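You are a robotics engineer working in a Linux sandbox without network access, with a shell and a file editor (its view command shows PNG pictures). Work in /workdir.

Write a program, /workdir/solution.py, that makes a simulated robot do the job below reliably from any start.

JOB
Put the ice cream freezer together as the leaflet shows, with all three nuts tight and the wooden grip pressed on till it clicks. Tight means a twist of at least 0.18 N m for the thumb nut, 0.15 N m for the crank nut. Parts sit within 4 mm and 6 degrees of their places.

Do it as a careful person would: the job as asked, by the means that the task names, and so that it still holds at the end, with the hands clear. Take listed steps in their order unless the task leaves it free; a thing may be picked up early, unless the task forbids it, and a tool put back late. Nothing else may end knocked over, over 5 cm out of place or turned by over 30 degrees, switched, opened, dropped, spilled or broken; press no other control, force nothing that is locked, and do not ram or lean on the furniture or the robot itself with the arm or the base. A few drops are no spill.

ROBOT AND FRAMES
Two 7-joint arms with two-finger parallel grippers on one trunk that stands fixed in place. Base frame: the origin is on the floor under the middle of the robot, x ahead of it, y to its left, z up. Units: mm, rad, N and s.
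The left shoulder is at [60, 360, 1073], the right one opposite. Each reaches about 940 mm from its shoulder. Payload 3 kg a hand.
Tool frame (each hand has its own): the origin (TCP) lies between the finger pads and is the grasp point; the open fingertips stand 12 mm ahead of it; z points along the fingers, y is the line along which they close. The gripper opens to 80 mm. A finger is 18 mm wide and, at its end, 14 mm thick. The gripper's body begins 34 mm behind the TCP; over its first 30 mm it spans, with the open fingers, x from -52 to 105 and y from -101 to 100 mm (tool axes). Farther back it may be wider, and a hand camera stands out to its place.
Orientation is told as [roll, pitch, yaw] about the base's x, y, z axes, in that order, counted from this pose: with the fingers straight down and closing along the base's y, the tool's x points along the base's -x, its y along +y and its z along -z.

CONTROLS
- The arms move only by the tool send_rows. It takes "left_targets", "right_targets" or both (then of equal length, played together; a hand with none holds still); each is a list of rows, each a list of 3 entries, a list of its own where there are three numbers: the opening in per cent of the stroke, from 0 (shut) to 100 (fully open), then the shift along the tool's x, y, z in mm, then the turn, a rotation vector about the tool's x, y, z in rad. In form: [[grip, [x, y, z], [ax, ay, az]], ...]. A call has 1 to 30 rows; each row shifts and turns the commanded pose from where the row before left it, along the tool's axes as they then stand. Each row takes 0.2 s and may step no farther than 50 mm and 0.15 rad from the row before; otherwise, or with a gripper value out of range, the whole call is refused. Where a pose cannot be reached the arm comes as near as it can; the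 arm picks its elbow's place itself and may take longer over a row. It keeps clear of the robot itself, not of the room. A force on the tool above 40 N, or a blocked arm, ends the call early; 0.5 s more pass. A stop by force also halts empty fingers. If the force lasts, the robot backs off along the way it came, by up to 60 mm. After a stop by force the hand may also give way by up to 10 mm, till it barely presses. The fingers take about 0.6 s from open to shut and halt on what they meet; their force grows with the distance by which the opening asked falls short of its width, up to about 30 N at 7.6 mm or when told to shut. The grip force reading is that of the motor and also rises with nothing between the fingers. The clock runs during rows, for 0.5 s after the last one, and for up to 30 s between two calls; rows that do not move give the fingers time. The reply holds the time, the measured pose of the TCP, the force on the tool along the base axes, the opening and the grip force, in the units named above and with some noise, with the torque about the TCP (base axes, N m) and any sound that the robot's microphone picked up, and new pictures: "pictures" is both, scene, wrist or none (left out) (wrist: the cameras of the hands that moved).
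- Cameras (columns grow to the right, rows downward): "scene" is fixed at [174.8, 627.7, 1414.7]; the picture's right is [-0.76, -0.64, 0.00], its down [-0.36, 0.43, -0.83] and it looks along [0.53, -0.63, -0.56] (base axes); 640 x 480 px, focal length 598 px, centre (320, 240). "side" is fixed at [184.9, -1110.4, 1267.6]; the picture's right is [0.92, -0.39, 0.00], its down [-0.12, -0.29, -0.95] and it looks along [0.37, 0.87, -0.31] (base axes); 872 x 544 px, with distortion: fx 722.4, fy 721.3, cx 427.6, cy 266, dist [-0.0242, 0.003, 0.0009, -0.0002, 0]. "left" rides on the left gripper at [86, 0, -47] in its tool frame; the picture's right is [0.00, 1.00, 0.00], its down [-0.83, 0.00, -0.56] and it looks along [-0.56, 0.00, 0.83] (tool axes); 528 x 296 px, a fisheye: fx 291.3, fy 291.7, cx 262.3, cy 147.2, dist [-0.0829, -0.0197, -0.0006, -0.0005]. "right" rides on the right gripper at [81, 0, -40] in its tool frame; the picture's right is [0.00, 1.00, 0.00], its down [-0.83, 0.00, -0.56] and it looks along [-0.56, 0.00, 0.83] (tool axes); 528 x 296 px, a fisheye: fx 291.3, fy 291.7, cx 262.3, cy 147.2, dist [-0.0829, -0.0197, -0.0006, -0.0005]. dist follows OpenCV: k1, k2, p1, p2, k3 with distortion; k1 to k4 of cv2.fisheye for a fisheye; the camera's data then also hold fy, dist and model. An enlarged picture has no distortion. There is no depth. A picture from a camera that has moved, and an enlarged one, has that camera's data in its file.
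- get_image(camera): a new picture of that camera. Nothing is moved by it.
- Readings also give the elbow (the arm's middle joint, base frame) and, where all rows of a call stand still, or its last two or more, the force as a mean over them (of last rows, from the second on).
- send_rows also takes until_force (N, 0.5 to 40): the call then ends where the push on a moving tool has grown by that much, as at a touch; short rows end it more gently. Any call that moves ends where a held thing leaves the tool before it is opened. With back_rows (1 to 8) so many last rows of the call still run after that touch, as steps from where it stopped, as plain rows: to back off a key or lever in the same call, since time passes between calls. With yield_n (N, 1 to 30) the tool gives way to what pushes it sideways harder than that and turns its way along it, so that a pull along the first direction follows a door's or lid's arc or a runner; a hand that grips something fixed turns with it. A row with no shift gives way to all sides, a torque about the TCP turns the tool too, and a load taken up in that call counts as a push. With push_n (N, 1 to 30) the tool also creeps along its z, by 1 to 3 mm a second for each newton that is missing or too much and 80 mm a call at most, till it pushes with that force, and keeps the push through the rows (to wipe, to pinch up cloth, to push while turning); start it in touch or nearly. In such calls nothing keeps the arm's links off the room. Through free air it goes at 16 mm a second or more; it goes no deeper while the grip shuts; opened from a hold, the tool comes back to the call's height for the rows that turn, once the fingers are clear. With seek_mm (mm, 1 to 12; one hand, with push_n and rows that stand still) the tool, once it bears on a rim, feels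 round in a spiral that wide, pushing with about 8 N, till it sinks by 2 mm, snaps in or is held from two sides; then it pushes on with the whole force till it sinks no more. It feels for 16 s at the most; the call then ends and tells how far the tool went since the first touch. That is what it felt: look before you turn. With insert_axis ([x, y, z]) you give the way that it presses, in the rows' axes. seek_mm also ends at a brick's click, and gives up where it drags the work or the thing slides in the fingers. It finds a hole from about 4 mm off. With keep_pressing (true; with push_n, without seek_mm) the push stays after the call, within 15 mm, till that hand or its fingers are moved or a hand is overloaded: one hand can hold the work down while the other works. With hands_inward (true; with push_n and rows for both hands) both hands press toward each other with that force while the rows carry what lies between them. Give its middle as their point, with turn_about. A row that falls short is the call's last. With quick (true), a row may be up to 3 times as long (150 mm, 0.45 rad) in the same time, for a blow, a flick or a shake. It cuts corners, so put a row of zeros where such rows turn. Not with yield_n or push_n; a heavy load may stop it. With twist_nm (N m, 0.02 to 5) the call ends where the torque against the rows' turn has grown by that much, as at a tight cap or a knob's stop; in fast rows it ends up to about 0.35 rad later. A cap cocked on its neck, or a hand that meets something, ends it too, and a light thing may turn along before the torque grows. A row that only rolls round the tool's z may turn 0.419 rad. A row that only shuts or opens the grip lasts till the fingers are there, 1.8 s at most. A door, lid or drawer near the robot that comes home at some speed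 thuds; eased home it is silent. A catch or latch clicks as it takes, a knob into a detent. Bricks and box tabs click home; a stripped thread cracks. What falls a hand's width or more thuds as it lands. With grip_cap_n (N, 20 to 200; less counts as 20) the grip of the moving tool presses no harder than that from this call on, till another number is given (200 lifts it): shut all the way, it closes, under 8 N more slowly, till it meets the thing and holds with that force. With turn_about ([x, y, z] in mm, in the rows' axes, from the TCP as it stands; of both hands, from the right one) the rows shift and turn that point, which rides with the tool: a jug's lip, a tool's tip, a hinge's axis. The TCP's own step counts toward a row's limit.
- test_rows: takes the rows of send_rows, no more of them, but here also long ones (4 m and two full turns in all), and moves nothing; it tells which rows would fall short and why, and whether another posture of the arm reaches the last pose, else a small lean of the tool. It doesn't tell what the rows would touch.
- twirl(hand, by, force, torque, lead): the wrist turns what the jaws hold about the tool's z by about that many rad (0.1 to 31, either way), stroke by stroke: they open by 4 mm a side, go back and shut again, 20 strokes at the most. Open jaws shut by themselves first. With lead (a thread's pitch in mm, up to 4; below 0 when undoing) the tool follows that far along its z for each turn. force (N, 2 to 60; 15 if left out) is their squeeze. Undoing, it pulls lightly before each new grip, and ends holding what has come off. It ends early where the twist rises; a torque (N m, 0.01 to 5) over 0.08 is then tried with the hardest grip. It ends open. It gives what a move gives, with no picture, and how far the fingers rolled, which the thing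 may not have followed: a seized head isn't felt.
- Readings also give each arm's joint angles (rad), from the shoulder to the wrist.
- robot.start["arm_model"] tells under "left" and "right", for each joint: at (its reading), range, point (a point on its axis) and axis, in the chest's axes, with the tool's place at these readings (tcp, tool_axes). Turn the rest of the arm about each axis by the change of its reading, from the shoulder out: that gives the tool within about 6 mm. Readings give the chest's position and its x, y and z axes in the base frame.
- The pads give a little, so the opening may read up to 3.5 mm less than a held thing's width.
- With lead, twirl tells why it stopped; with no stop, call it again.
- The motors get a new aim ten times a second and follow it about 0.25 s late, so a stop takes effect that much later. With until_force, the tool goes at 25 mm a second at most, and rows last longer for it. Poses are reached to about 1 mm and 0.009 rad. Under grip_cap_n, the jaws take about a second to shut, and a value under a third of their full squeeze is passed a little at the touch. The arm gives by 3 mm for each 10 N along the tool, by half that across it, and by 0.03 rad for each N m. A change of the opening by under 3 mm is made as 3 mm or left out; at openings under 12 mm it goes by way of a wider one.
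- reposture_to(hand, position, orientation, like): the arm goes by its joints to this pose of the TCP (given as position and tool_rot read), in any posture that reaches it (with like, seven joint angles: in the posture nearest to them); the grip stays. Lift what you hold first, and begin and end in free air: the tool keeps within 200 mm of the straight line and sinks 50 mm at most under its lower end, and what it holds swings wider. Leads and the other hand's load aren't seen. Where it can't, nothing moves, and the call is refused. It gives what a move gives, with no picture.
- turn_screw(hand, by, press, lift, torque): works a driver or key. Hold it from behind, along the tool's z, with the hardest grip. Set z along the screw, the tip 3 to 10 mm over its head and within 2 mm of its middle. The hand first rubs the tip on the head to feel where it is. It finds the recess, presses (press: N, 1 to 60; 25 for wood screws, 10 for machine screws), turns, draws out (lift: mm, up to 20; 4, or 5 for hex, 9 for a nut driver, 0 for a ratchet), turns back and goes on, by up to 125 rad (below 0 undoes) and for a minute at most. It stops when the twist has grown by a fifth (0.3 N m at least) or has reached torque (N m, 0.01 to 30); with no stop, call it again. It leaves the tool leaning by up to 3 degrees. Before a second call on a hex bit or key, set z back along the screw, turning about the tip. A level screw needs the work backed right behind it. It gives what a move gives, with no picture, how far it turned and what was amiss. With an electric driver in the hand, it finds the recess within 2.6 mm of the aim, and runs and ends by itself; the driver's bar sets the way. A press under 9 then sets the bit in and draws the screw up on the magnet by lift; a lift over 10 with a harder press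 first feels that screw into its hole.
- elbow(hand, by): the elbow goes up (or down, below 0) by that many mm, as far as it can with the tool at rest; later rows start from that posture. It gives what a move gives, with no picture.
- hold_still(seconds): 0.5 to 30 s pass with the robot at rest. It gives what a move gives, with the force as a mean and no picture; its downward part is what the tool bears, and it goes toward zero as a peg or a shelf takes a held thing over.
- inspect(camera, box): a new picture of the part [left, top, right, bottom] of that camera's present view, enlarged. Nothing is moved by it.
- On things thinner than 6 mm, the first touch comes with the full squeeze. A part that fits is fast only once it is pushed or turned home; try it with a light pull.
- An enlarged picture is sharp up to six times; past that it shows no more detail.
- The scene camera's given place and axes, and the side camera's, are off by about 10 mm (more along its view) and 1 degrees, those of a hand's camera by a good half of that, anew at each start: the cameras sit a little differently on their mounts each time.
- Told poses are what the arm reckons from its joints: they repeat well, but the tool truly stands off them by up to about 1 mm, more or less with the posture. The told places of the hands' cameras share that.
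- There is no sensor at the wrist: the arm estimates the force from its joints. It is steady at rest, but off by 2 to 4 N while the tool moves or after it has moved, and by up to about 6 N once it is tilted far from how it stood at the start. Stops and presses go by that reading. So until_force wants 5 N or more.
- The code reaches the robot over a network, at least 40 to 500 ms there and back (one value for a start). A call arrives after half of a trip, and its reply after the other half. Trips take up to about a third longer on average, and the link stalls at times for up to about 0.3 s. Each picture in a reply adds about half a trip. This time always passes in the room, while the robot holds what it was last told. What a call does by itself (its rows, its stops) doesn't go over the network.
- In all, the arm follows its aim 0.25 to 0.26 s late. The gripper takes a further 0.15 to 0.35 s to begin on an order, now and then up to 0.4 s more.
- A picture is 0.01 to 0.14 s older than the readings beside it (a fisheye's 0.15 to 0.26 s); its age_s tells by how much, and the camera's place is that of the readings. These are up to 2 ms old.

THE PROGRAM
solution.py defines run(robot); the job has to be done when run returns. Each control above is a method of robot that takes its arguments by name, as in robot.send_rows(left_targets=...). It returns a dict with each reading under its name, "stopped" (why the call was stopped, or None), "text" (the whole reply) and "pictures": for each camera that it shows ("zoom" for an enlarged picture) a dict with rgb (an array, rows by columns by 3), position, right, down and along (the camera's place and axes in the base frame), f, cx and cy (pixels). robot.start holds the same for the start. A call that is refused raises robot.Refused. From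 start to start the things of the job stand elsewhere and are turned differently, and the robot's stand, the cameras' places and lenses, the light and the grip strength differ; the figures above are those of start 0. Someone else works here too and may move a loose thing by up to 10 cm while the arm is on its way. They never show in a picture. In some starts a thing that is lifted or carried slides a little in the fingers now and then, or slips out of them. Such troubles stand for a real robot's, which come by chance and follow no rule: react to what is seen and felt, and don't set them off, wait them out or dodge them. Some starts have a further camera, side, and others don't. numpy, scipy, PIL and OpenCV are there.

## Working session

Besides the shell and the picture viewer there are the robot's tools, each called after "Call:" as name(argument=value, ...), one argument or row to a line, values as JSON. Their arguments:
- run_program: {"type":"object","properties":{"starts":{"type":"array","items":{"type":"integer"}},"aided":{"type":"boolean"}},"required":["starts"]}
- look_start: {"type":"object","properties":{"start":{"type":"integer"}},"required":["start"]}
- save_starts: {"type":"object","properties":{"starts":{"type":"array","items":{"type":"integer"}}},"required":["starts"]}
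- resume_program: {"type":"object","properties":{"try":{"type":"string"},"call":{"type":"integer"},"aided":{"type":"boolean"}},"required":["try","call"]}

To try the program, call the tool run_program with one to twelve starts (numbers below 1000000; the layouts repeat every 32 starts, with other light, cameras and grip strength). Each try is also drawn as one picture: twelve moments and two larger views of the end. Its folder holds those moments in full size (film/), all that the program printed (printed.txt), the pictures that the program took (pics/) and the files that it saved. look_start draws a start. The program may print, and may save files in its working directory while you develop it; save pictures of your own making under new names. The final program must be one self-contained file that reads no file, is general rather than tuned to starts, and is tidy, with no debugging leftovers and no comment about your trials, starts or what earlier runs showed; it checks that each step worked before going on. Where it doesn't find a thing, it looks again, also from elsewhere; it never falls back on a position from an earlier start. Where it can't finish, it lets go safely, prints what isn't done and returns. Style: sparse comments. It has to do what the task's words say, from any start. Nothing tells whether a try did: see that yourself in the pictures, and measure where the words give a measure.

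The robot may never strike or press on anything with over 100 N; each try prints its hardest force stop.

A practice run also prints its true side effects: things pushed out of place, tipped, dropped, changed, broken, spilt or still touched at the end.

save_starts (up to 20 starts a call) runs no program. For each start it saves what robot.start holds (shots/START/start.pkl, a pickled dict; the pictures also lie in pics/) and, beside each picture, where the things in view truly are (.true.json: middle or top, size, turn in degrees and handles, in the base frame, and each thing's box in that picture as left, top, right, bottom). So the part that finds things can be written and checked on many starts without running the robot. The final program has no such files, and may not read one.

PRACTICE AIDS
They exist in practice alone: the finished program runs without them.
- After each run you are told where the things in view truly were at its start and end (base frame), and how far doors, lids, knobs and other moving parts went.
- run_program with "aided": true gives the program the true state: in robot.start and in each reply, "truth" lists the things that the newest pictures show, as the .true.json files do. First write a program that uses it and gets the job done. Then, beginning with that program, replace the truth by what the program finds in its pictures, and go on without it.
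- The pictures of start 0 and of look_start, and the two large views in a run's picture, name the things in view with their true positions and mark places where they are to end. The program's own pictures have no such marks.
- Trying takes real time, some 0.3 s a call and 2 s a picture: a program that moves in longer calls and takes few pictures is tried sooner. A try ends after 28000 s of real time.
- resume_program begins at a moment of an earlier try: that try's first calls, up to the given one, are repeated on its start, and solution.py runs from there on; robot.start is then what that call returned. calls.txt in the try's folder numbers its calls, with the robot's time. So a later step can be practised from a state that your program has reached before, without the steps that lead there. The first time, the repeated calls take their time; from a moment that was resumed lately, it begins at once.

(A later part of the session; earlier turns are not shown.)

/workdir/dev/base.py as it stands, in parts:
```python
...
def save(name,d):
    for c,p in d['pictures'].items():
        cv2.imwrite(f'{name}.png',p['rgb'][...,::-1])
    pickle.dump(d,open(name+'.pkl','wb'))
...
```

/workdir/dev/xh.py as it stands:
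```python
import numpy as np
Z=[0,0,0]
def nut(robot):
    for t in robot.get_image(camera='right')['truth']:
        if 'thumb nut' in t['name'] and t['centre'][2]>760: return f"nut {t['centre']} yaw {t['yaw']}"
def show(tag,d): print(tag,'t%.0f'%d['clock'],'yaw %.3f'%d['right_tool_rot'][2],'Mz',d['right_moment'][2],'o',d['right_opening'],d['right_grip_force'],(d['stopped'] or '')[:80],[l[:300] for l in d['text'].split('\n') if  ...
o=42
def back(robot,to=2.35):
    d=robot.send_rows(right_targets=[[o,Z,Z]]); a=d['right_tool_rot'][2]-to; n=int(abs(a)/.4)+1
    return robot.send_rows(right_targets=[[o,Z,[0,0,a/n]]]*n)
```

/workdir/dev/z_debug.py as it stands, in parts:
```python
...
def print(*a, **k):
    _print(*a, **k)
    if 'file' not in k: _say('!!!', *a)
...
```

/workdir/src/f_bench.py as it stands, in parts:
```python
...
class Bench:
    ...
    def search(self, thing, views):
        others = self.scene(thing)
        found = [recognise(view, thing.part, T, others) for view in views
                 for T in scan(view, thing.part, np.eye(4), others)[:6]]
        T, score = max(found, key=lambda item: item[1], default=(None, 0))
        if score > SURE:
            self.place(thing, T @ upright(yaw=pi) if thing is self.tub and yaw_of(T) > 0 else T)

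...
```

```bash
cd /workdir; cut -c1-330 runs/027_start4/printed.txt | head -12
```

```text
nut [709.0, -57.0, 890.0] yaw 135.0
f2 t653 yaw 1.550 Mz -0.01 o 39.2 0.1  ['fingers rolled: 0.803', 'strokes: 1'] nut [708.0, -57.0, 890.0] yaw 90.0
f2 t662 yaw 1.550 Mz 0.04 o 38.9 0.0  ['fingers rolled: 0.803', 'strokes: 1'] nut [708.0, -57.0, 890.0] yaw 44.0
f2 t670 yaw 1.553 Mz -0.08 o 40.3 0.1  ['fingers rolled: 0.803', 'strokes: 1'] nut [708.0, -57.0, 890.0] yaw 22.0
f2 t692 yaw 1.723 Mz 0.06 o 38.9 0.0  ['fingers rolled: 0.803', 'strokes: 3'] nut [707.0, -58.0, 890.0] yaw 19.0
f4 t720 yaw 2.121 Mz 0.01 o 39.8 0.1  ['fingers rolled: 0.803', 'strokes: 4'] nut [707.0, -58.0, 890.0] yaw 17.0
f4 t742 yaw 1.890 Mz -0.16 o 39.2 0.0  ['fingers rolled: 0.803', 'strokes: 3'] nut [707.0, -59.0, 890.0] yaw 16.0
f8 t764 yaw 1.586 Mz -0.07 o 39.8 0.0  ['fingers rolled: 0.803', 'strokes: 3'] nut [707.0, -59.0, 890.0] yaw 15.0
f8 t786 yaw 1.682 Mz 0.05 o 39.8 0.1  ['fingers rolled: 0.803', 'strokes: 3'] nut [707.0, -59.0, 890.0] yaw 14.0
f12 t808 yaw 1.592 Mz 0.0 o 39.5 0.0  ['fingers rolled: 0.803', 'strokes: 3'] nut [707.0, -59.0, 890.0] yaw 14.0
f12 t831 yaw 1.591 Mz -0.02 o 39.5 0.0  ['fingers rolled: 0.803', 'strokes: 3'] nut [707.0, -60.0, 890.0] yaw 14.0
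f16 t853 yaw 1.996 Mz -0.14 o 39.5 0.1  ['fingers rolled: 0.803', 'strokes: 3'] nut [707.0, -60.0, 890.0] yaw 14.0
```

```bash
cd /workdir; cat dev/xh.py > solution.py; cat >> solution.py <<'E'
def show(tag,d): print(tag,'t%.0f'%d['clock'],'%.2f'%d['right_tool_rot'][2],(d['stopped'] or '-')[:75].replace('the twist at the wrist rose to the torque asked for','ROSE'),[l[8:] for l in d['text'].split('\n') if l.startswith(('fingers','strokes'))],end=' ')
def run(robot):
    back(robot)
    for tq in (0.05,0.09,0.09,0.12):
        d=robot.twirl(hand='right',by=0.6,force=60,torque=tq,lead=1); show(f'free tq{tq}',d); print(nut(robot)); back(robot)
    for tw in (0.1,0.15,0.15,0.2):
        robot.send_rows(right_targets=[[0,Z,Z]])
        d=robot.send_rows(right_targets=[[0,Z,[0,0,.08]]]*8,twist_nm=tw); show(f'free tw{tw}',d); print(nut(robot)); back(robot)
    back(robot,3.05)
    for k in range(6):
        d=robot.send_rows(right_targets=[[0,Z,Z]]+[[0,Z,[0,0,.2]]]*11); show('long',d); print(nut(robot)); back(robot,3.05)
    back(robot)
    for tq in (0.18,0.2,0.22,0.24,0.26,0.28):
        d=robot.twirl(hand='right',by=0.8,force=60,torque=tq,lead=0.1); show(f'tq{tq}',d); print(nut(robot)); back(robot)
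    for tw in (0.15,0.2,0.2,0.25,0.25,0.3,0.3,0.35):
        robot.send_rows(right_targets=[[0,Z,Z]])
        d=robot.send_rows(right_targets=[[0,Z,[0,0,.08]]]*10,twist_nm=tw); show(f'tw{tw}',d); print(nut(robot)); back(robot)
E
```

```text
(no output)
```

Call:
resume_program(
  try="025_start4",
  call=357,
  aided=true,
)

```text
start 4: the program ran to its end; ended at 875 s after 130 calls; force stops 0; side effects: ic tub is still touched; picture: runs/028_start4/film.png
truly, at the start (base frame, mm): freezer tub middle [744.0, 31.0, 820.0], turned -85.0 degrees; cream can middle [886.0, 270.0, 799.0], turned -84.0 degrees; dasher middle [683.0, 218.0, 831.0], turned -78.0 degrees; can lid middle [720.0, 369.0, 754.0], turned -99.0 degrees; bridge middle [857.0, -296.0, 761.0], turned -116.0 degrees; crank arm middle [698.0, -224.0, 759.0], turned -106.0 degrees; thumb nut middle [674.0, -126.0, 748.0], turned -11.0 degrees; thumb nut middle [616.0, -171.0, 748.0], turned -21.0 degrees; crank nut middle [614.0, -324.0, 748.0], turned 29.0 degrees; wooden grip middle [737.0, -317.0, 762.0], turned 14.0 degrees
truly, at the end (base frame, mm): freezer tub middle [670.0, 35.0, 820.0], turned -69.0 degrees; cream can middle [671.0, 35.0, 819.0], turned -109.0 degrees; dasher middle [671.0, 36.0, 854.0], turned -130.0 degrees; can lid middle [671.0, 36.0, 884.0], turned -123.0 degrees; bridge middle [670.0, 36.0, 896.0], turned -69.0 degrees; crank arm middle [698.0, -224.0, 759.0], turned -106.0 degrees; thumb nut middle [666.0, -177.0, 748.0], turned -12.0 degrees; thumb nut middle [706.0, -60.0, 890.0], turned -3.0 degrees; crank nut middle [614.0, -324.0, 748.0], turned 29.0 degrees; wooden grip middle [737.0, -317.0, 762.0], turned 14.0 degrees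; leaflet middle [1075.0, -86.0, 873.0], turned -100.0 degrees
636 1.75 - ['rolled: 0.593', ' 1'] nut [708.0, -57.0, 891.0] yaw -75.0
free tq0.09 t644 1.75 - ['rolled: 0.593', ' 1'] nut [708.0, -57.0, 891.0] yaw -109.0
free tq0.09 t652 1.75 - ['rolled: 0.593', ' 1'] nut [708.0, -57.0, 890.0] yaw -144.0
free tq0.12 t660 1.74 - ['rolled: 0.593', ' 1'] nut [708.0, -58.0, 890.0] yaw -178.0
free tw0.1 t665 2.27 stopped in row 3 (right hand): the torque grew by the amount asked; the com [] nut [708.0, -58.0, 890.0] yaw 177.0
free tw0.15 t672 1.71 - [] nut [708.0, -58.0, 890.0] yaw 140.0
free tw0.15 t678 1.71 - [] nut [708.0, -58.0, 890.0] yaw 104.0
free tw0.2 t684 1.71 - [] nut [708.0, -58.0, 890.0] yaw 68.0
long t694 0.86 - [] nut [707.0, -58.0, 890.0] yaw 16.0
long t701 0.85 - [] nut [707.0, -58.0, 890.0] yaw 4.0
long t708 0.85 - [] nut [707.0, -58.0, 890.0] yaw 0.0
long t715 0.85 - [] nut [707.0, -58.0, 890.0] yaw -1.0
long t723 0.85 - [] nut [707.0, -58.0, 890.0] yaw -2.0
long t730 0.85 - [] nut [707.0, -58.0, 890.0] yaw -2.0
tq0.18 t748 2.31 ROSE ['rolled: 0.017', ' 2'] nut [708.0, -58.0, 890.0] yaw -2.0
tq0.2 t763 2.31 ROSE ['rolled: 0.017', ' 2'] nut [708.0, -58.0, 890.0] yaw -2.0
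tq0.22 t778 2.30 ROSE ['rolled: 0.017', ' 2'] nut [708.0, -58.0, 890.0] yaw -2.0
tq0.24 t796 1.54 - ['rolled: 0.803', ' 2'] nut [707.0, -59.0, 890.0] yaw -2.0
tq0.26 t812 2.27 ROSE ['rolled: 0.017', ' 2'] nut [707.0, -59.0, 890.0] yaw -2.0
tq0.28 t830 1.50 - ['rolled: 0.803', ' 2'] nut [707.0, -59.0, 890.0] yaw -2.0
tw0.15 t836 2.32 stopped in row 2 (right hand): the torque grew by the amount asked; the com [] nut [707.0, -59.0, 890.0] yaw -2.0
tw0.2 t841 2.31 stopped in row 3 (right hand): the torque grew by the amount asked; the com [] nut [707.0, -59.0, 890.0] yaw -2.0
tw0.2 t845 2.27 stopped in row 3 (right hand): the torque grew by the amount asked; the com [] nut [707.0, -59.0, 890.0] yaw -2.0
tw0.25 t850 2.16 stopped in row 3 (right hand): the torque grew by the amount asked; the com [] nut [707.0, -60.0, 890.0] yaw -3.0
tw0.25 t855 2.29 stopped in row 3 (right hand): the torque grew by the amount asked; the com [] nut [706.0, -60.0, 890.0] yaw -3.0
tw0.3 t860 2.26 stopped in row 3 (right hand): the torque grew by the amount asked; the com [] nut [706.0, -60.0, 890.0] yaw -3.0
tw0.3 t865 2.26 stopped in row 3 (right hand): the torque grew by the amount asked; the com [] nut [706.0, -60.0, 890.0] yaw -3.0
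tw0.35 t872 1.65 stopped in row 10 (right hand): the torque grew by the amount asked; the co [] nut [706.0, -60.0, 890.0] yaw -3.0
```

```bash
cd /workdir; cut -c1-200 runs/028_start4/printed.txt | head -14
```

```text
free tq0.05 t636 1.75 - ['rolled: 0.593', ' 1'] nut [708.0, -57.0, 891.0] yaw -75.0
free tq0.09 t644 1.75 - ['rolled: 0.593', ' 1'] nut [708.0, -57.0, 891.0] yaw -109.0
free tq0.09 t652 1.75 - ['rolled: 0.593', ' 1'] nut [708.0, -57.0, 890.0] yaw -144.0
free tq0.12 t660 1.74 - ['rolled: 0.593', ' 1'] nut [708.0, -58.0, 890.0] yaw -178.0
free tw0.1 t665 2.27 stopped in row 3 (right hand): the torque grew by the amount asked; the com [] nut [708.0, -58.0, 890.0] yaw 177.0
free tw0.15 t672 1.71 - [] nut [708.0, -58.0, 890.0] yaw 140.0
free tw0.15 t678 1.71 - [] nut [708.0, -58.0, 890.0] yaw 104.0
free tw0.2 t684 1.71 - [] nut [708.0, -58.0, 890.0] yaw 68.0
long t694 0.86 - [] nut [707.0, -58.0, 890.0] yaw 16.0
long t701 0.85 - [] nut [707.0, -58.0, 890.0] yaw 4.0
long t708 0.85 - [] nut [707.0, -58.0, 890.0] yaw 0.0
long t715 0.85 - [] nut [707.0, -58.0, 890.0] yaw -1.0
long t723 0.85 - [] nut [707.0, -58.0, 890.0] yaw -2.0
long t730 0.85 - [] nut [707.0, -58.0, 890.0] yaw -2.0
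```

```bash
cd /workdir; for s in 0 2 4 5 6 7 8 9 10 11 12 13; do echo "## $s: takes $(grep -c ' take ' runs/025_start$s/log.txt)"; grep -v "stops so far" runs/025_start$s/log.txt | grep -B3 -A9 "STOP.*held thing" | grep -v "fit[0-9]\|twist\|feel" | cut -c1-170; done | head -190
```

```text
## 0: takes 8
1135 c578    STOP stopped in row 14 (left hand): the held thing left the tool; the commanded pose is now the measured one
1137 c580 !!! While tightening the thumb nut: stopped in row 14 (left hand): the held thing left the tool; the commanded pose is now the measured one.
1156 c590 !!! While tightening the thumb nut: something is in the way of the right fingers.
1161 c594 !!! Not done: tightening the thumb nut, mounting the crank arm, mounting the crank nut, tightening the crank nut, mounting the wooden grip, pressing the wooden 
1168 c596 END
## 2: takes 13
163 c74   held 25.0 [-0.3  0.3 -0.1] [0.2 0.1 0.7 y0.1 l0.3]
165 c75    STOP stopped in row 5 (right hand): the held thing left the tool; the commanded pose is now the measured one
165 c75 !!! While drawing the tub within reach: the thumb nut slipped out of the fingers.
177 c83 search thumb nut [619.5 -78.7 740.0 y0.0 l0.0] 0.95
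189 c87 take left thumb nut [618.4 -81.0 740.0 y0.0 l0.0] tool [618.4 -81.0 757.0 y-105.0 l17.2]
217 c104   held 25.2 [ 0.2 -0.4 -0.1] [-0.1 -0.3 0.2 y0.1 l0.3]
224 c108 set down [580.6 -116.1 785.3 y-105.3 l17.2]
## 4: takes 8
## 5: takes 14
158 c73   held 24.7 [-1.7  0.1  1.3] [0.1 0.1 -0.1 y-0.3 l0.2]
159 c74    STOP stopped in row 4 (right hand): the held thing left the tool; the commanded pose is now the measured one
159 c74 !!! While drawing the tub within reach: the thumb nut slipped out of the fingers.
171 c82 search thumb nut LOST 1.0
182 c86 search thumb nut [605.6 -207.4 740.0 y0.0 l0.0] 1.0
182 c86 take right thumb nut [605.6 -207.4 740.0 y0.0 l0.0] tool [605.6 -207.4 757.0 y45.0 l0.0]
200 c97   held 25.0 [-1.2  3.   1.4] [0.1 0.1 0.2 y0.2 l0.2]
--
262 c138   held 25.0 [-0.6  1.6  2.8] [0.1 0.1 0.3 y-0.3 l0.2]
263 c139    STOP stopped in row 4 (right hand): the held thing left the tool; the commanded pose is now the measured one
263 c139 !!! While drawing the tub within reach: the thumb nut slipped out of the fingers.
275 c147 search thumb nut LOST 1.0
286 c151 search thumb nut [607.5 -208.0 740.0 y0.0 l0.0] 1.0
286 c151 take right thumb nut [607.5 -208.0 740.0 y0.0 l0.0] tool [607.5 -208.0 757.0 y45.0 l0.0]
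305 c163   held 24.8 [-1.   0.   1.6] [0.3 0.3 -0.0 y-0.0 l0.1]
--
339 c186   held 24.7 [0.  0.4 1.8] [0.3 0.3 0.2 y0.2 l0.1]
340 c187    STOP stopped in row 3 (right hand): the held thing left the tool; the commanded pose is now the measured one
340 c187 !!! While drawing the tub within reach: the thumb nut slipped out of the fingers.
351 c195 search thumb nut LOST 1.0
362 c199 search thumb nut [615.0 -209.9 740.0 y0.0 l0.0] 1.0
362 c199 take right thumb nut [615.0 -209.9 740.0 y0.0 l0.0] tool [615.0 -209.9 757.0 y45.0 l0.0]
384 c215   held 24.7 [-0.1 -1.2  1.1] [0.1 0.1 0.3 y0.0 l0.3]
## 6: takes 14
224 c109   held 3.6 [1.3 0.3 1.3] [-0.1 0.2 0.0 y0.5 l0.2]
226 c110    HEARD thud
226 c110    STOP stopped in row 7 (left hand): the held thing left the tool; the commanded pose is now the measured one
226 c110 !!! While mounting the can: the can slipped out of the fingers.
236 c117 search can [699.4 184.0 740.0 y-0.0 l0.0] 1.0
236 c117 take left can [699.4 184.0 740.0 y-0.0 l0.0] tool [699.4 224.1 853.0 y-0.0 l0.0]
254 c128   held 3.6 [-0.1 -1.5  0.4] [-0.0 0.0 -0.4 y0.0 l0.3]
## 7: takes 14
1005 c438   held 15.5 [0.5 0.2 1.6] [0.0 -0.0 -0.8 y0.2 l0.3]
1008 c439    HEARD thud
1008 c439    STOP stopped in row 9 (right hand): the held thing left the tool; the commanded pose is now the measured one
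1008 c439 !!! While mounting the crank arm: the crank arm slipped out of the fingers.
1021 c446 search crank arm [736.5 -189.1 740.0 y-79.0 l0.0] 1.0
1021 c446 take right crank arm [736.5 -189.1 740.0 y-79.0 l0.0] tool [741.4 -214.6 754.5 y101.0 l0.0]
1046 c456   held 15.5 [1.  0.1 1.5] [-0.5 0.0 -0.1 y0.0 l0.3]
--
1119 c498   held 28.9 [-0.9 -0.2  2.8] [-0.0 0.0 -0.1 y0.4 l0.2]
1123 c499    HEARD thud
1123 c499    STOP stopped in row 17 (right hand): the held thing left the tool; the commanded pose is now the measured one
1123 c499 !!! While mounting the crank nut: the crank nut slipped out of the fingers.
1135 c506 search crank nut [645.9 -247.5 740.0 y-0.0 l0.0] 0.98
1135 c506 take right crank nut [645.9 -247.5 740.0 y-0.0 l0.0] tool [645.9 -247.5 757.0 y60.0 l0.0]
1160 c519   held 28.9 [ 0.4 -1.2  1.5] [0.3 0.6 -0.1 y-0.3 l0.5]
## 8: takes 34
286 c153   held 15.4 [0.7 0.5 0.8] [0.3 -0.0 0.8 y0.0 l0.2]
289 c154    STOP stopped in row 12 (right hand): the held thing left the tool; the commanded pose is now the measured one
289 c154 !!! While drawing the tub within reach: the crank arm slipped out of the fingers.
301 c162 search crank arm LOST 1.0
313 c166 search crank arm [741.0 -212.6 740.0 y-173.2 l0.0] 1.0
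313 c166 take right crank arm [741.0 -212.6 740.0 y-173.2 l0.0] tool [715.2 -215.7 754.5 y6.8 l0.0]
334 c178   held 15.4 [ 0.1 -0.1 -0.5] [-0.0 0.0 -0.1 y-0.0 l0.2]
## 9: takes 12
## 10: takes 8
844 c453    STOP stopped in row 6 (left hand): the held thing left the tool; the commanded pose is now the measured one
846 c455 !!! While tightening the thumb nut: stopped in row 6 (left hand): the held thing left the tool; the commanded pose is now the measured one.
878 c474 !!! While tightening the thumb nut: the thumb nut is not where it was expected.
905 c490 !!! While tightening the thumb nut: the thumb nut is not where it was expected.
## 11: takes 1
135 c50   held 11.4 [-0.8  1.7 -1. ] [0.0 -0.0 0.2 y0.0 l0.1]
137 c51    HEARD thud
137 c51    STOP stopped in row 7 (left hand): the held thing left the tool; the commanded pose is now the measured one
137 c51 !!! While drawing the tub within reach: the dasher slipped out of the fingers.
138 c52    HEARD thud, thud
149 c58 search dasher LOST 0.83
166 c61 search dasher LOST 0.81
190 c65 search dasher LOST 1.0
212 c69 search dasher LOST 0.79
231 c73 search dasher LOST 0.96
251 c75    TEXT ['left hand out of reach, approached as far as the arm can: row 13 (row 13: the arm is stretched; short by 10.0 mm and 0.0 rad)']
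252 c76    TEXT ['left hand out of reach, approached as far as the arm can: row 1 (row 1: the arm is stretched; short by 16.0 mm and 0.017 rad)']
## 12: takes 12
## 13: takes 10
126 c54   held 15.3 [0.  1.5 0.6] [-0.5 0.0 0.4 y-0.2 l0.3]
128 c55    STOP stopped in row 7 (right hand): the held thing left the tool; the commanded pose is now the measured one
128 c55 !!! While drawing the tub within reach: the crank arm slipped out of the fingers.
140 c63 search crank arm LOST 1.0
152 c67 search crank arm [727.4 -74.8 740.0 y-66.8 l0.0] 1.0
152 c67 take left thumb nut [597.7 -79.4 740.0 y0.0 l0.0] tool [597.7 -79.4 757.0 y-105.0 l0.0]
183 c85   held 24.4 [-0.2  3.  -0.6] [0.1 0.5 -0.1 y0.3 l0.2]
--
432 c227   held 25.0 [ 1.2  2.4 -1.2] [0.0 0.3 0.2 y-0.0 l0.3]
433 c228    STOP stopped in row 4 (left hand): the held thing left the tool; the commanded pose is now the measured one
433 c228 !!! While drawing the tub within reach: the thumb nut slipped out of the fingers.
445 c235 search thumb nut [632.9 -143.5 740.0 y0.0 l0.0] 1.0
455 c239 take right thumb nut [629.2 -146.8 740.0 y0.0 l0.0] tool [629.2 -146.8 757.0 y60.0 l0.0]
475 c251   held 25.1 [-0.9  1.4  0.2] [0.1 0.2 -0.1 y0.2 l0.1]
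476 c252    STOP stopped in row 4 (right hand): the held thing left the tool; the commanded pose is now the measured one
476 c252 !!! While drawing the tub within reach: the thumb nut slipped out of the fingers.
488 c260 search thumb nut [637.2 -154.8 740.0 y0.0 l0.0] 1.0
499 c264 take right thumb nut [636.2 -152.6 740.0 y0.0 l0.0] tool [636.2 -152.6 757.0 y75.0 l0.0]
510 c267 !!! While drawing the tub within reach: the thumb nut is not where it was expected.
515 c271 !!! Not done: drawing the tub within reach, mounting the can, mounting the dasher, mounting the lid, mounting the bridge, mounting the thumb nut, tightening the 
519 c272 END
```

```bash
cd /workdir; grep -v "stops so far\|fit[0-9]\|feel" runs/025_start5/log.txt | cut -c1-170 | head -70; echo; grep -v "stops so far\|fit[0-9]\|feel" runs/025_start13/log.txt | cut -c1-170 | head -70
```

```text
0 c0 ===== finding the parts 17:12:46 1
12 c12 search tub [779.3 19.3 740.0 y-100.7 l0.0] 0.91
12 c12 search bridge [847.9 -249.6 740.0 y82.6 l0.0] 0.93
12 c12 search lid [843.8 408.5 740.0 y-0.0 l0.0] 0.9
12 c12 search can [860.2 269.2 740.0 y-0.0 l0.0] 0.92
12 c12 search crank arm [724.9 -151.1 740.0 y-106.2 l0.0] 0.93
12 c12 search thumb nut [603.9 -176.7 740.0 y0.0 l0.0] 0.95
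12 c12 search thumb nut [675.0 -302.3 740.0 y-0.0 l0.0] 0.94
12 c12 search dasher [614.0 173.3 740.0 y-7.6 l0.0] 0.89
12 c12 search wooden grip [628.8 -356.1 740.0 y-0.0 l0.0] 0.94
12 c12 search crank nut [573.5 -271.0 740.0 y0.0 l0.0] 0.94
80 c29 left [-1.16  3.42 10.5   0.41  1.04 -0.16]
80 c29 right [ 0.95  1.09 -8.86 -0.52 -0.56  0.22]
80 c29 ===== drawing the tub within reach 17:19:46 72
103 c38 take right thumb nut [603.9 -176.0 740.0 y0.0 l0.0] tool [603.9 -176.0 757.0 y90.0 l0.0]
124 c51   held 25.4 [0.4 0.6 1.9] [-0.0 -0.1 0.0 y0.2 l0.1]
130 c55 set down [603.8 -199.3 785.4 y89.8 l0.0]
137 c58 take right thumb nut [602.9 -200.5 740.0 y0.0 l0.0] tool [602.9 -200.5 757.0 y45.0 l0.0]
158 c73   held 24.7 [-1.7  0.1  1.3] [0.1 0.1 -0.1 y-0.3 l0.2]
159 c74    STOP stopped in row 4 (right hand): the held thing left the tool; the commanded pose is now the measured one
159 c74 !!! While drawing the tub within reach: the thumb nut slipped out of the fingers.
171 c82 search thumb nut LOST 1.0
182 c86 search thumb nut [605.6 -207.4 740.0 y0.0 l0.0] 1.0
182 c86 take right thumb nut [605.6 -207.4 740.0 y0.0 l0.0] tool [605.6 -207.4 757.0 y45.0 l0.0]
200 c97   held 25.0 [-1.2  3.   1.4] [0.1 0.1 0.2 y0.2 l0.2]
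206 c101 set down [616.1 -212.1 787.6 y45.0 l0.4]
211 c104 take right thumb nut [616.0 -209.9 740.0 y0.1 l0.0] tool [616.0 -209.9 757.0 y45.1 l0.0]
231 c117   held 25.2 [-1.7  0.2  1.3] [-0.1 -0.1 0.5 y-0.2 l0.1]
236 c121 set down [615.9 -212.4 786.6 y45.4 l0.2]
242 c124 take right thumb nut [615.1 -211.5 740.0 y0.1 l0.0] tool [615.1 -211.5 757.0 y45.1 l0.0]
262 c138   held 25.0 [-0.6  1.6  2.8] [0.1 0.1 0.3 y-0.3 l0.2]
263 c139    STOP stopped in row 4 (right hand): the held thing left the tool; the commanded pose is now the measured one
263 c139 !!! While drawing the tub within reach: the thumb nut slipped out of the fingers.
275 c147 search thumb nut LOST 1.0
286 c151 search thumb nut [607.5 -208.0 740.0 y0.0 l0.0] 1.0
286 c151 take right thumb nut [607.5 -208.0 740.0 y0.0 l0.0] tool [607.5 -208.0 757.0 y45.0 l0.0]
305 c163   held 24.8 [-1.   0.   1.6] [0.3 0.3 -0.0 y-0.0 l0.1]
311 c167 set down [615.6 -212.6 786.9 y45.0 l0.1]
317 c170 take right thumb nut [615.9 -210.5 740.0 y-0.1 l0.0] tool [615.9 -210.5 757.0 y44.9 l0.0]
339 c186   held 24.7 [0.  0.4 1.8] [0.3 0.3 0.2 y0.2 l0.1]
340 c187    STOP stopped in row 3 (right hand): the held thing left the tool; the commanded pose is now the measured one
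340 c187 !!! While drawing the tub within reach: the thumb nut slipped out of the fingers.
351 c195 search thumb nut LOST 1.0
362 c199 search thumb nut [615.0 -209.9 740.0 y0.0 l0.0] 1.0
362 c199 take right thumb nut [615.0 -209.9 740.0 y0.0 l0.0] tool [615.0 -209.9 757.0 y45.0 l0.0]
384 c215   held 24.7 [-0.1 -1.2  1.1] [0.1 0.1 0.3 y0.0 l0.3]
390 c219 set down [615.9 -212.2 785.4 y44.9 l0.3]
396 c222 take right thumb nut [615.2 -211.2 740.0 y0.0 l0.0] tool [615.2 -211.2 757.0 y45.0 l0.0]
414 c235   held 24.7 [-1.4 -0.7  2.7] [-0.1 -0.1 -0.2 y-0.0 l0.0]
420 c239 set down [616.4 -212.6 786.1 y45.0 l0.2]
426 c242 take right thumb nut [615.7 -212.0 740.0 y0.0 l0.0] tool [615.7 -212.0 757.0 y45.0 l0.0]
445 c256   held 24.7 [-0.7  1.3  2.2] [-0.0 -0.0 0.2 y-0.1 l0.2]
450 c260 set down [616.4 -212.4 786.8 y45.2 l0.3]
456 c263 take right thumb nut [615.3 -211.0 740.0 y0.1 l0.0] tool [615.3 -211.0 757.0 y45.1 l0.0]
473 c274   held 24.7 [ 0.4 -0.2  1.5] [-0.1 -0.1 0.6 y0.2 l0.3]
479 c278 set down [616.4 -212.0 786.7 y44.5 l0.3]
484 c281 take right thumb nut [615.5 -211.2 740.0 y0.2 l0.0] tool [615.5 -211.2 757.0 y45.2 l0.0]
504 c295   held 24.7 [2.5 0.2 2.6] [0.3 0.3 0.4 y-0.2 l0.2]
509 c299 set down [615.7 -212.2 786.6 y45.4 l0.1]
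515 c302 take right thumb nut [614.6 -210.6 740.0 y0.3 l0.0] tool [614.6 -210.6 757.0 y45.3 l0.0]
534 c315   held 24.7 [-1.2  0.2  1.3] [0.4 0.4 -0.0 y-0.1 l0.2]
539 c319 set down [615.7 -212.6 786.6 y45.4 l0.4]
545 c322 take right thumb nut [614.6 -211.6 740.0 y0.4 l0.0] tool [614.6 -211.6 757.0 y45.4 l0.0]
557 c328 !!! While drawing the tub within reach: the thumb nut is not where it was expected.
563 c332 !!! Not done: drawing the tub within reach, mounting the can, mounting the dasher, mounting the lid, mounting the bridge, mounting the thumb nut, tightening the 
565 c333 END

0 c0 ===== finding the parts 17:12:45 1
11 c12 search tub [773.8 13.5 740.1 y-96.9 l0.0] 0.86
11 c12 search bridge [874.9 -288.1 740.1 y-72.6 l0.0] 0.94
11 c12 search lid [820.8 349.8 740.0 y-0.0 l0.0] 0.89
11 c12 search can [785.5 225.8 740.0 y-0.0 l0.0] 0.98
11 c12 search crank arm [724.1 -159.8 740.0 y-78.6 l0.0] 0.95
11 c12 search thumb nut [620.8 -248.7 740.0 y-0.0 l0.0] 1.0
11 c12 search thumb nut [601.1 -80.1 740.0 y-0.0 l0.0] 0.96
11 c12 search dasher [628.1 197.4 740.0 y8.3 l0.0] 0.78
11 c12 search wooden grip [784.2 -366.0 740.0 y0.0 l0.0] 0.88
11 c12 search crank nut [700.5 -286.1 740.0 y0.0 l0.0] 0.99
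80 c29 left [ 2.61 -3.95  0.67 -0.59  0.16  0.18]
80 c29 right [-9.16  0.61  9.34 -1.5   1.34  0.54]
80 c29 ===== drawing the tub within reach 17:19:39 70
102 c38 take right crank arm [720.0 -159.3 740.0 y-78.4 l0.0] tool [725.3 -184.8 754.5 y-78.4 l0.0]
126 c54   held 15.3 [0.  1.5 0.6] [-0.5 0.0 0.4 y-0.2 l0.3]
128 c55    STOP stopped in row 7 (right hand): the held thing left the tool; the commanded pose is now the measured one
128 c55 !!! While drawing the tub within reach: the crank arm slipped out of the fingers.
140 c63 search crank arm LOST 1.0
152 c67 search crank arm [727.4 -74.8 740.0 y-66.8 l0.0] 1.0
152 c67 take left thumb nut [597.7 -79.4 740.0 y0.0 l0.0] tool [597.7 -79.4 757.0 y-105.0 l0.0]
183 c85   held 24.4 [-0.2  3.  -0.6] [0.1 0.5 -0.1 y0.3 l0.2]
190 c89 set down [579.5 -152.6 786.7 y-105.3 l0.4]
201 c93 take left thumb nut [579.9 -150.3 740.0 y-0.0 l0.0] tool [579.9 -150.3 757.0 y-90.0 l0.0]
226 c108   held 25.1 [1.5 0.  1.9] [0.0 0.8 -0.8 y-0.0 l0.3]
231 c112 set down [580.6 -151.9 785.5 y-89.9 l0.3]
242 c116 take left thumb nut [580.1 -150.8 740.0 y0.1 l0.0] tool [580.1 -150.8 757.0 y-89.9 l0.0]
268 c133   held 25.0 [0.7 2.  0.1] [0.0 0.1 0.6 y0.2 l0.2]
273 c137 set down [580.0 -151.2 786.0 y-89.8 l0.2]
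284 c141 take left thumb nut [579.5 -149.8 740.0 y0.4 l0.0] tool [579.5 -149.8 757.0 y-89.6 l0.0]
310 c158   held 25.0 [-0.4  1.9  0.8] [0.0 0.8 0.0 y-0.2 l0.1]
315 c162 set down [579.3 -152.5 785.5 y-89.6 l0.2]
326 c166 take left thumb nut [579.5 -149.5 740.0 y0.2 l0.0] tool [579.5 -149.5 757.0 y-89.8 l0.0]
348 c178   held 25.0 [-1.6  0.9  0.5] [-0.0 -0.1 0.2 y-0.1 l0.0]
353 c182 set down [579.9 -152.3 785.6 y-90.0 l0.2]
364 c186 take left thumb nut [579.4 -150.2 740.0 y-0.1 l0.0] tool [579.4 -150.2 757.0 y-90.1 l0.0]
390 c203   held 25.0 [ 0.8  2.6 -1.2] [-0.0 -0.2 0.6 y-0.1 l0.6]
395 c207 set down [579.9 -151.6 786.2 y-90.1 l0.7]
407 c211 take left thumb nut [578.9 -151.3 740.0 y-0.2 l0.0] tool [578.9 -151.3 757.0 y-90.2 l0.0]
432 c227   held 25.0 [ 1.2  2.4 -1.2] [0.0 0.3 0.2 y-0.0 l0.3]
433 c228    STOP stopped in row 4 (left hand): the held thing left the tool; the commanded pose is now the measured one
433 c228 !!! While drawing the tub within reach: the thumb nut slipped out of the fingers.
445 c235 search thumb nut [632.9 -143.5 740.0 y0.0 l0.0] 1.0
455 c239 take right thumb nut [629.2 -146.8 740.0 y0.0 l0.0] tool [629.2 -146.8 757.0 y60.0 l0.0]
475 c251   held 25.1 [-0.9  1.4  0.2] [0.1 0.2 -0.1 y0.2 l0.1]
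476 c252    STOP stopped in row 4 (right hand): the held thing left the tool; the commanded pose is now the measured one
476 c252 !!! While drawing the tub within reach: the thumb nut slipped out of the fingers.
488 c260 search thumb nut [637.2 -154.8 740.0 y0.0 l0.0] 1.0
499 c264 take right thumb nut [636.2 -152.6 740.0 y0.0 l0.0] tool [636.2 -152.6 757.0 y75.0 l0.0]
510 c267 !!! While drawing the tub within reach: the thumb nut is not where it was expected.
515 c271 !!! Not done: drawing the tub within reach, mounting the can, mounting the dasher, mounting the lid, mounting the bridge, mounting the thumb nut, tightening the 
519 c272 END
```

```bash
cd /workdir; grep -v "stops so far" runs/025_start11/log.txt | cut -c1-170 | head -30; grep -v "stops so far" runs/025_start7/log.txt | grep -A8 "mounting the crank nut" | cut -c1-170 | head -12; grep "site" runs/025_*/log.txt | cut -c1-170
```

```text
0 c0 ===== finding the parts 17:14:00 1
16 c12 search tub [824.8 22.1 740.0 y-31.4 l0.0] 0.85
16 c12 search bridge [842.2 -251.8 740.0 y93.9 l0.0] 0.94
16 c12 search lid [672.0 348.2 740.0 y-0.0 l0.0] 0.84
16 c12 search can [859.7 271.0 739.9 y0.1 l0.0] 0.75
16 c12 search crank arm [708.0 -181.9 740.0 y-84.6 l0.0] 0.94
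16 c12 search thumb nut [652.2 -225.2 740.0 y0.0 l0.0] 1.0
16 c12 search thumb nut [577.4 -166.4 740.0 y0.0 l0.0] 0.89
16 c12 search dasher [641.3 105.8 740.0 y-21.2 l0.0] 0.83
16 c12 search wooden grip [775.2 -382.3 740.0 y0.0 l0.0] 0.93
16 c12 search crank nut [621.1 -287.4 740.0 y-0.0 l0.0] 0.91
90 c29 left [-5.    3.09  4.14  0.93  0.05 -0.01]
90 c29 right [-1.62 -6.02 -0.54  0.55  0.01 -0.53]
90 c29 ===== drawing the tub within reach 17:21:29 69
110 c37 take left dasher [640.8 104.9 740.0 y-22.4 l0.1] tool [640.9 104.8 892.0 y-67.4 l0.1]
120 c40   fit1 dasher agree 0.85 shift [0.94 0.06 0.3 ] turn [ 0.12  0.02 -0.02]
124 c43   fit2 dasher agree 0.85 shift [-0.03  0.08  0.63] turn [ 0.04  0.03 -0.03]
132 c48   feel free [642.0 105.3 892.6 y-67.5 l0.3] off [ 0.09  0.57 -0.31] F [0.2 0.8 0.2] o 27.4
135 c50   held 11.4 [-0.8  1.7 -1. ] [0.0 -0.0 0.2 y0.0 l0.1]
137 c51    HEARD thud
137 c51    STOP stopped in row 7 (left hand): the held thing left the tool; the commanded pose is now the measured one
137 c51 !!! While drawing the tub within reach: the dasher slipped out of the fingers.
138 c52    HEARD thud, thud
149 c58 search dasher LOST 0.83
166 c61 search dasher LOST 0.81
190 c65 search dasher LOST 1.0
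212 c69 search dasher LOST 0.79
231 c73 search dasher LOST 0.96
251 c75    TEXT ['left hand out of reach, approached as far as the arm can: row 13 (row 13: the arm is stretched; short by 10.0 mm and 0.0 rad)']
252 c76    TEXT ['left hand out of reach, approached as far as the arm can: row 1 (row 1: the arm is stretched; short by 16.0 mm and 0.017 rad)']
1081 c480 ===== mounting the crank nut 17:47:09 145
1092 c483 take right crank nut [650.4 -314.4 740.0 y0.0 l0.0] tool [650.4 -314.4 757.0 y-75.0 l0.0]
1102 c486   fit48 crank nut agree 1.00 shift [1.22 1.2  0.25] turn [-0.01  0.   -0.  ]
1106 c489   fit49 crank nut agree 0.94 shift [-0.02  0.02  0.03] turn [-0.03  0.01 -0.04]
1113 c494   feel free [651.4 -313.8 758.0 y-75.4 l0.3] off [-0.22 -0.66  0.71] F [-1.2 -0.6  1.5] o 45.1
1119 c498   held 28.9 [-0.9 -0.2  2.8] [-0.0 0.0 -0.1 y0.4 l0.2]
1123 c499    HEARD thud
1123 c499    STOP stopped in row 17 (right hand): the held thing left the tool; the commanded pose is now the measured one
1123 c499 !!! While mounting the crank nut: the crank nut slipped out of the fingers.
1135 c506 search crank nut [645.9 -247.5 740.0 y-0.0 l0.0] 0.98
1135 c506 take right crank nut [645.9 -247.5 740.0 y-0.0 l0.0] tool [645.9 -247.5 757.0 y60.0 l0.0]
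1146 c509   fit50 crank nut agree 0.97 shift [0.6  1.3  0.04] turn [ 0. -0. -0.]
runs/025_start0/log.txt:158 c77 site [690.0 0.0 740.0 y-74.2 l0.0] tub [690.5 -0.3 740.0 y-74.5 l0.0]
runs/025_start10/log.txt:120 c51 site [680.0 -10.0 740.0 y-77.9 l0.0] tub [681.1 -10.2 740.0 y-77.8 l0.0]
runs/025_start12/log.txt:196 c92 site [690.0 0.0 740.0 y-83.4 l0.0] tub [690.9 1.5 740.0 y-83.5 l0.0]
runs/025_start2/log.txt:248 c124 site [670.0 50.0 740.0 y-66.2 l0.0] tub [671.0 50.0 740.0 y-66.3 l0.0]
runs/025_start4/log.txt:200 c95 site [670.0 40.0 740.0 y-67.3 l0.0] tub [670.1 40.9 740.0 y-67.4 l0.0]
runs/025_start6/log.txt:197 c95 site [680.0 -20.0 740.0 y-83.2 l0.0] tub [680.5 -20.2 740.0 y-83.1 l0.0]
runs/025_start7/log.txt:188 c70 site [660.0 20.0 740.0 y-79.4 l0.0] tub [662.0 19.4 740.0 y-79.7 l0.0]
runs/025_start8/log.txt:592 c343 site [690.0 10.0 740.0 y-84.4 l0.0] tub [690.5 10.2 740.0 y-85.0 l0.0]
runs/025_start9/log.txt:217 c100 site [660.0 40.0 740.0 y-77.9 l0.0] tub [661.5 40.9 740.0 y-78.1 l0.0]
```

View /workdir/runs/025_start11/film.png

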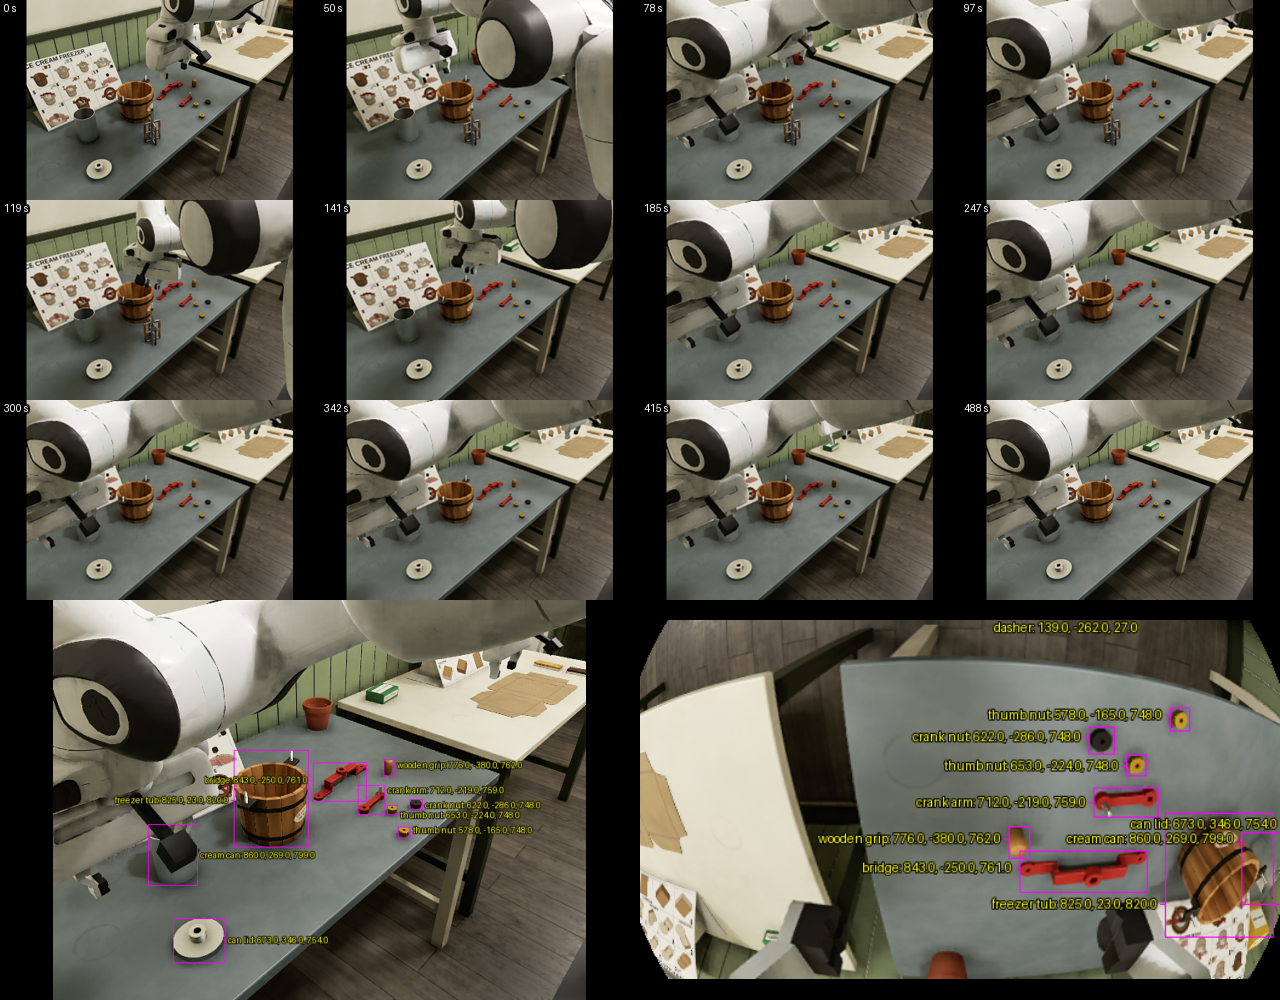

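```bash
cd /workdir; grep -H "(held)" runs/02[345]_*/log.txt | python3 -c "
import sys,re
for l in sys.stdin:
    m=re.search(r'(\d+_start\d+).*fit\d+ (.*) \(held\) agree (\S+) shift \[(.*?)\] turn \[(.*?)\]',l)
    s=[float(x) for x in m[4].split()];t=[float(x) for x in m[5].split()]
    if max(map(abs,s))>1.3 or max(map(abs,t))>2.2 or float(m[3])<0.7: print(m[1],m[2],m[3],s,t)
"; grep -c "(held)" runs/02[345]_*/log.txt | tr '\n' ' '; grep -l "slipped" runs/02[0-4]*/printed.txt; grep -h "slipped" runs/02[0-4]*/printed.txt
```

```text
025_start4 bridge 0.76 [0.16, 0.12, 1.4] [-0.07, 2.43, -0.1]
025_start6 can 0.97 [0.03, 1.47, -0.44] [0.32, 0.05, 0.04]
025_start6 crank nut 0.91 [-0.06, 0.08, 3.57] [0.15, -0.16, -0.0]
025_start8 dasher 0.85 [0.9, 0.81, 8.52] [0.37, 0.11, -2.23]
runs/024_start0/log.txt:5 runs/024_start2/log.txt:5 runs/024_start3/log.txt:5 runs/024_start5/log.txt:0 runs/025_start0/log.txt:6 runs/025_start10/log.txt:6 runs/025_start11/log.txt:0 runs/025_start12/log.txt:10 runs/025_start13/log.txt:0 runs/025_start2/log.txt:9 runs/025_start4/log.txt:7 runs/025_start5/log.txt:0 runs/025_start6/log.txt:9 runs/025_start7/log.txt:9 runs/025_start8/log.txt:4 runs/025_start9/log.txt:9 
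```

```bash
cd /workdir; ls runs/025_start12/film; python3 -c "
from PIL import Image
a=Image.open('runs/025_start12/film.png').crop((0,600,1280,1000)); b=Image.open('runs/025_start9/film.png').crop((0,600,1280,1000))
c=Image.new('RGB',(1280,800)); c.paste(a,(0,0)); c.paste(b,(0,400)); c.save('/tmp/m.png')"; grep -h "pressed\|HEARD" runs/025_start{2,6,7,9,12}/log.txt
```

```text
00_0s.png
01_70s.png
02_99s.png
03_156s.png
04_225s.png
05_287s.png
06_410s.png
07_513s.png
08_705s.png
09_982s.png
10_1089s.png
11_1208s.png
1455 c762    HEARD snap
1462 c767   pressed snap
226 c110    HEARD thud
1275 c683    HEARD snap
1280 c687   pressed snap
1008 c439    HEARD thud
1123 c499    HEARD thud
1480 c658    HEARD snap
1489 c663   pressed snap
1250 c649    HEARD snap
1255 c653   pressed snap
1174 c641    HEARD snap
1181 c646   pressed snap
```

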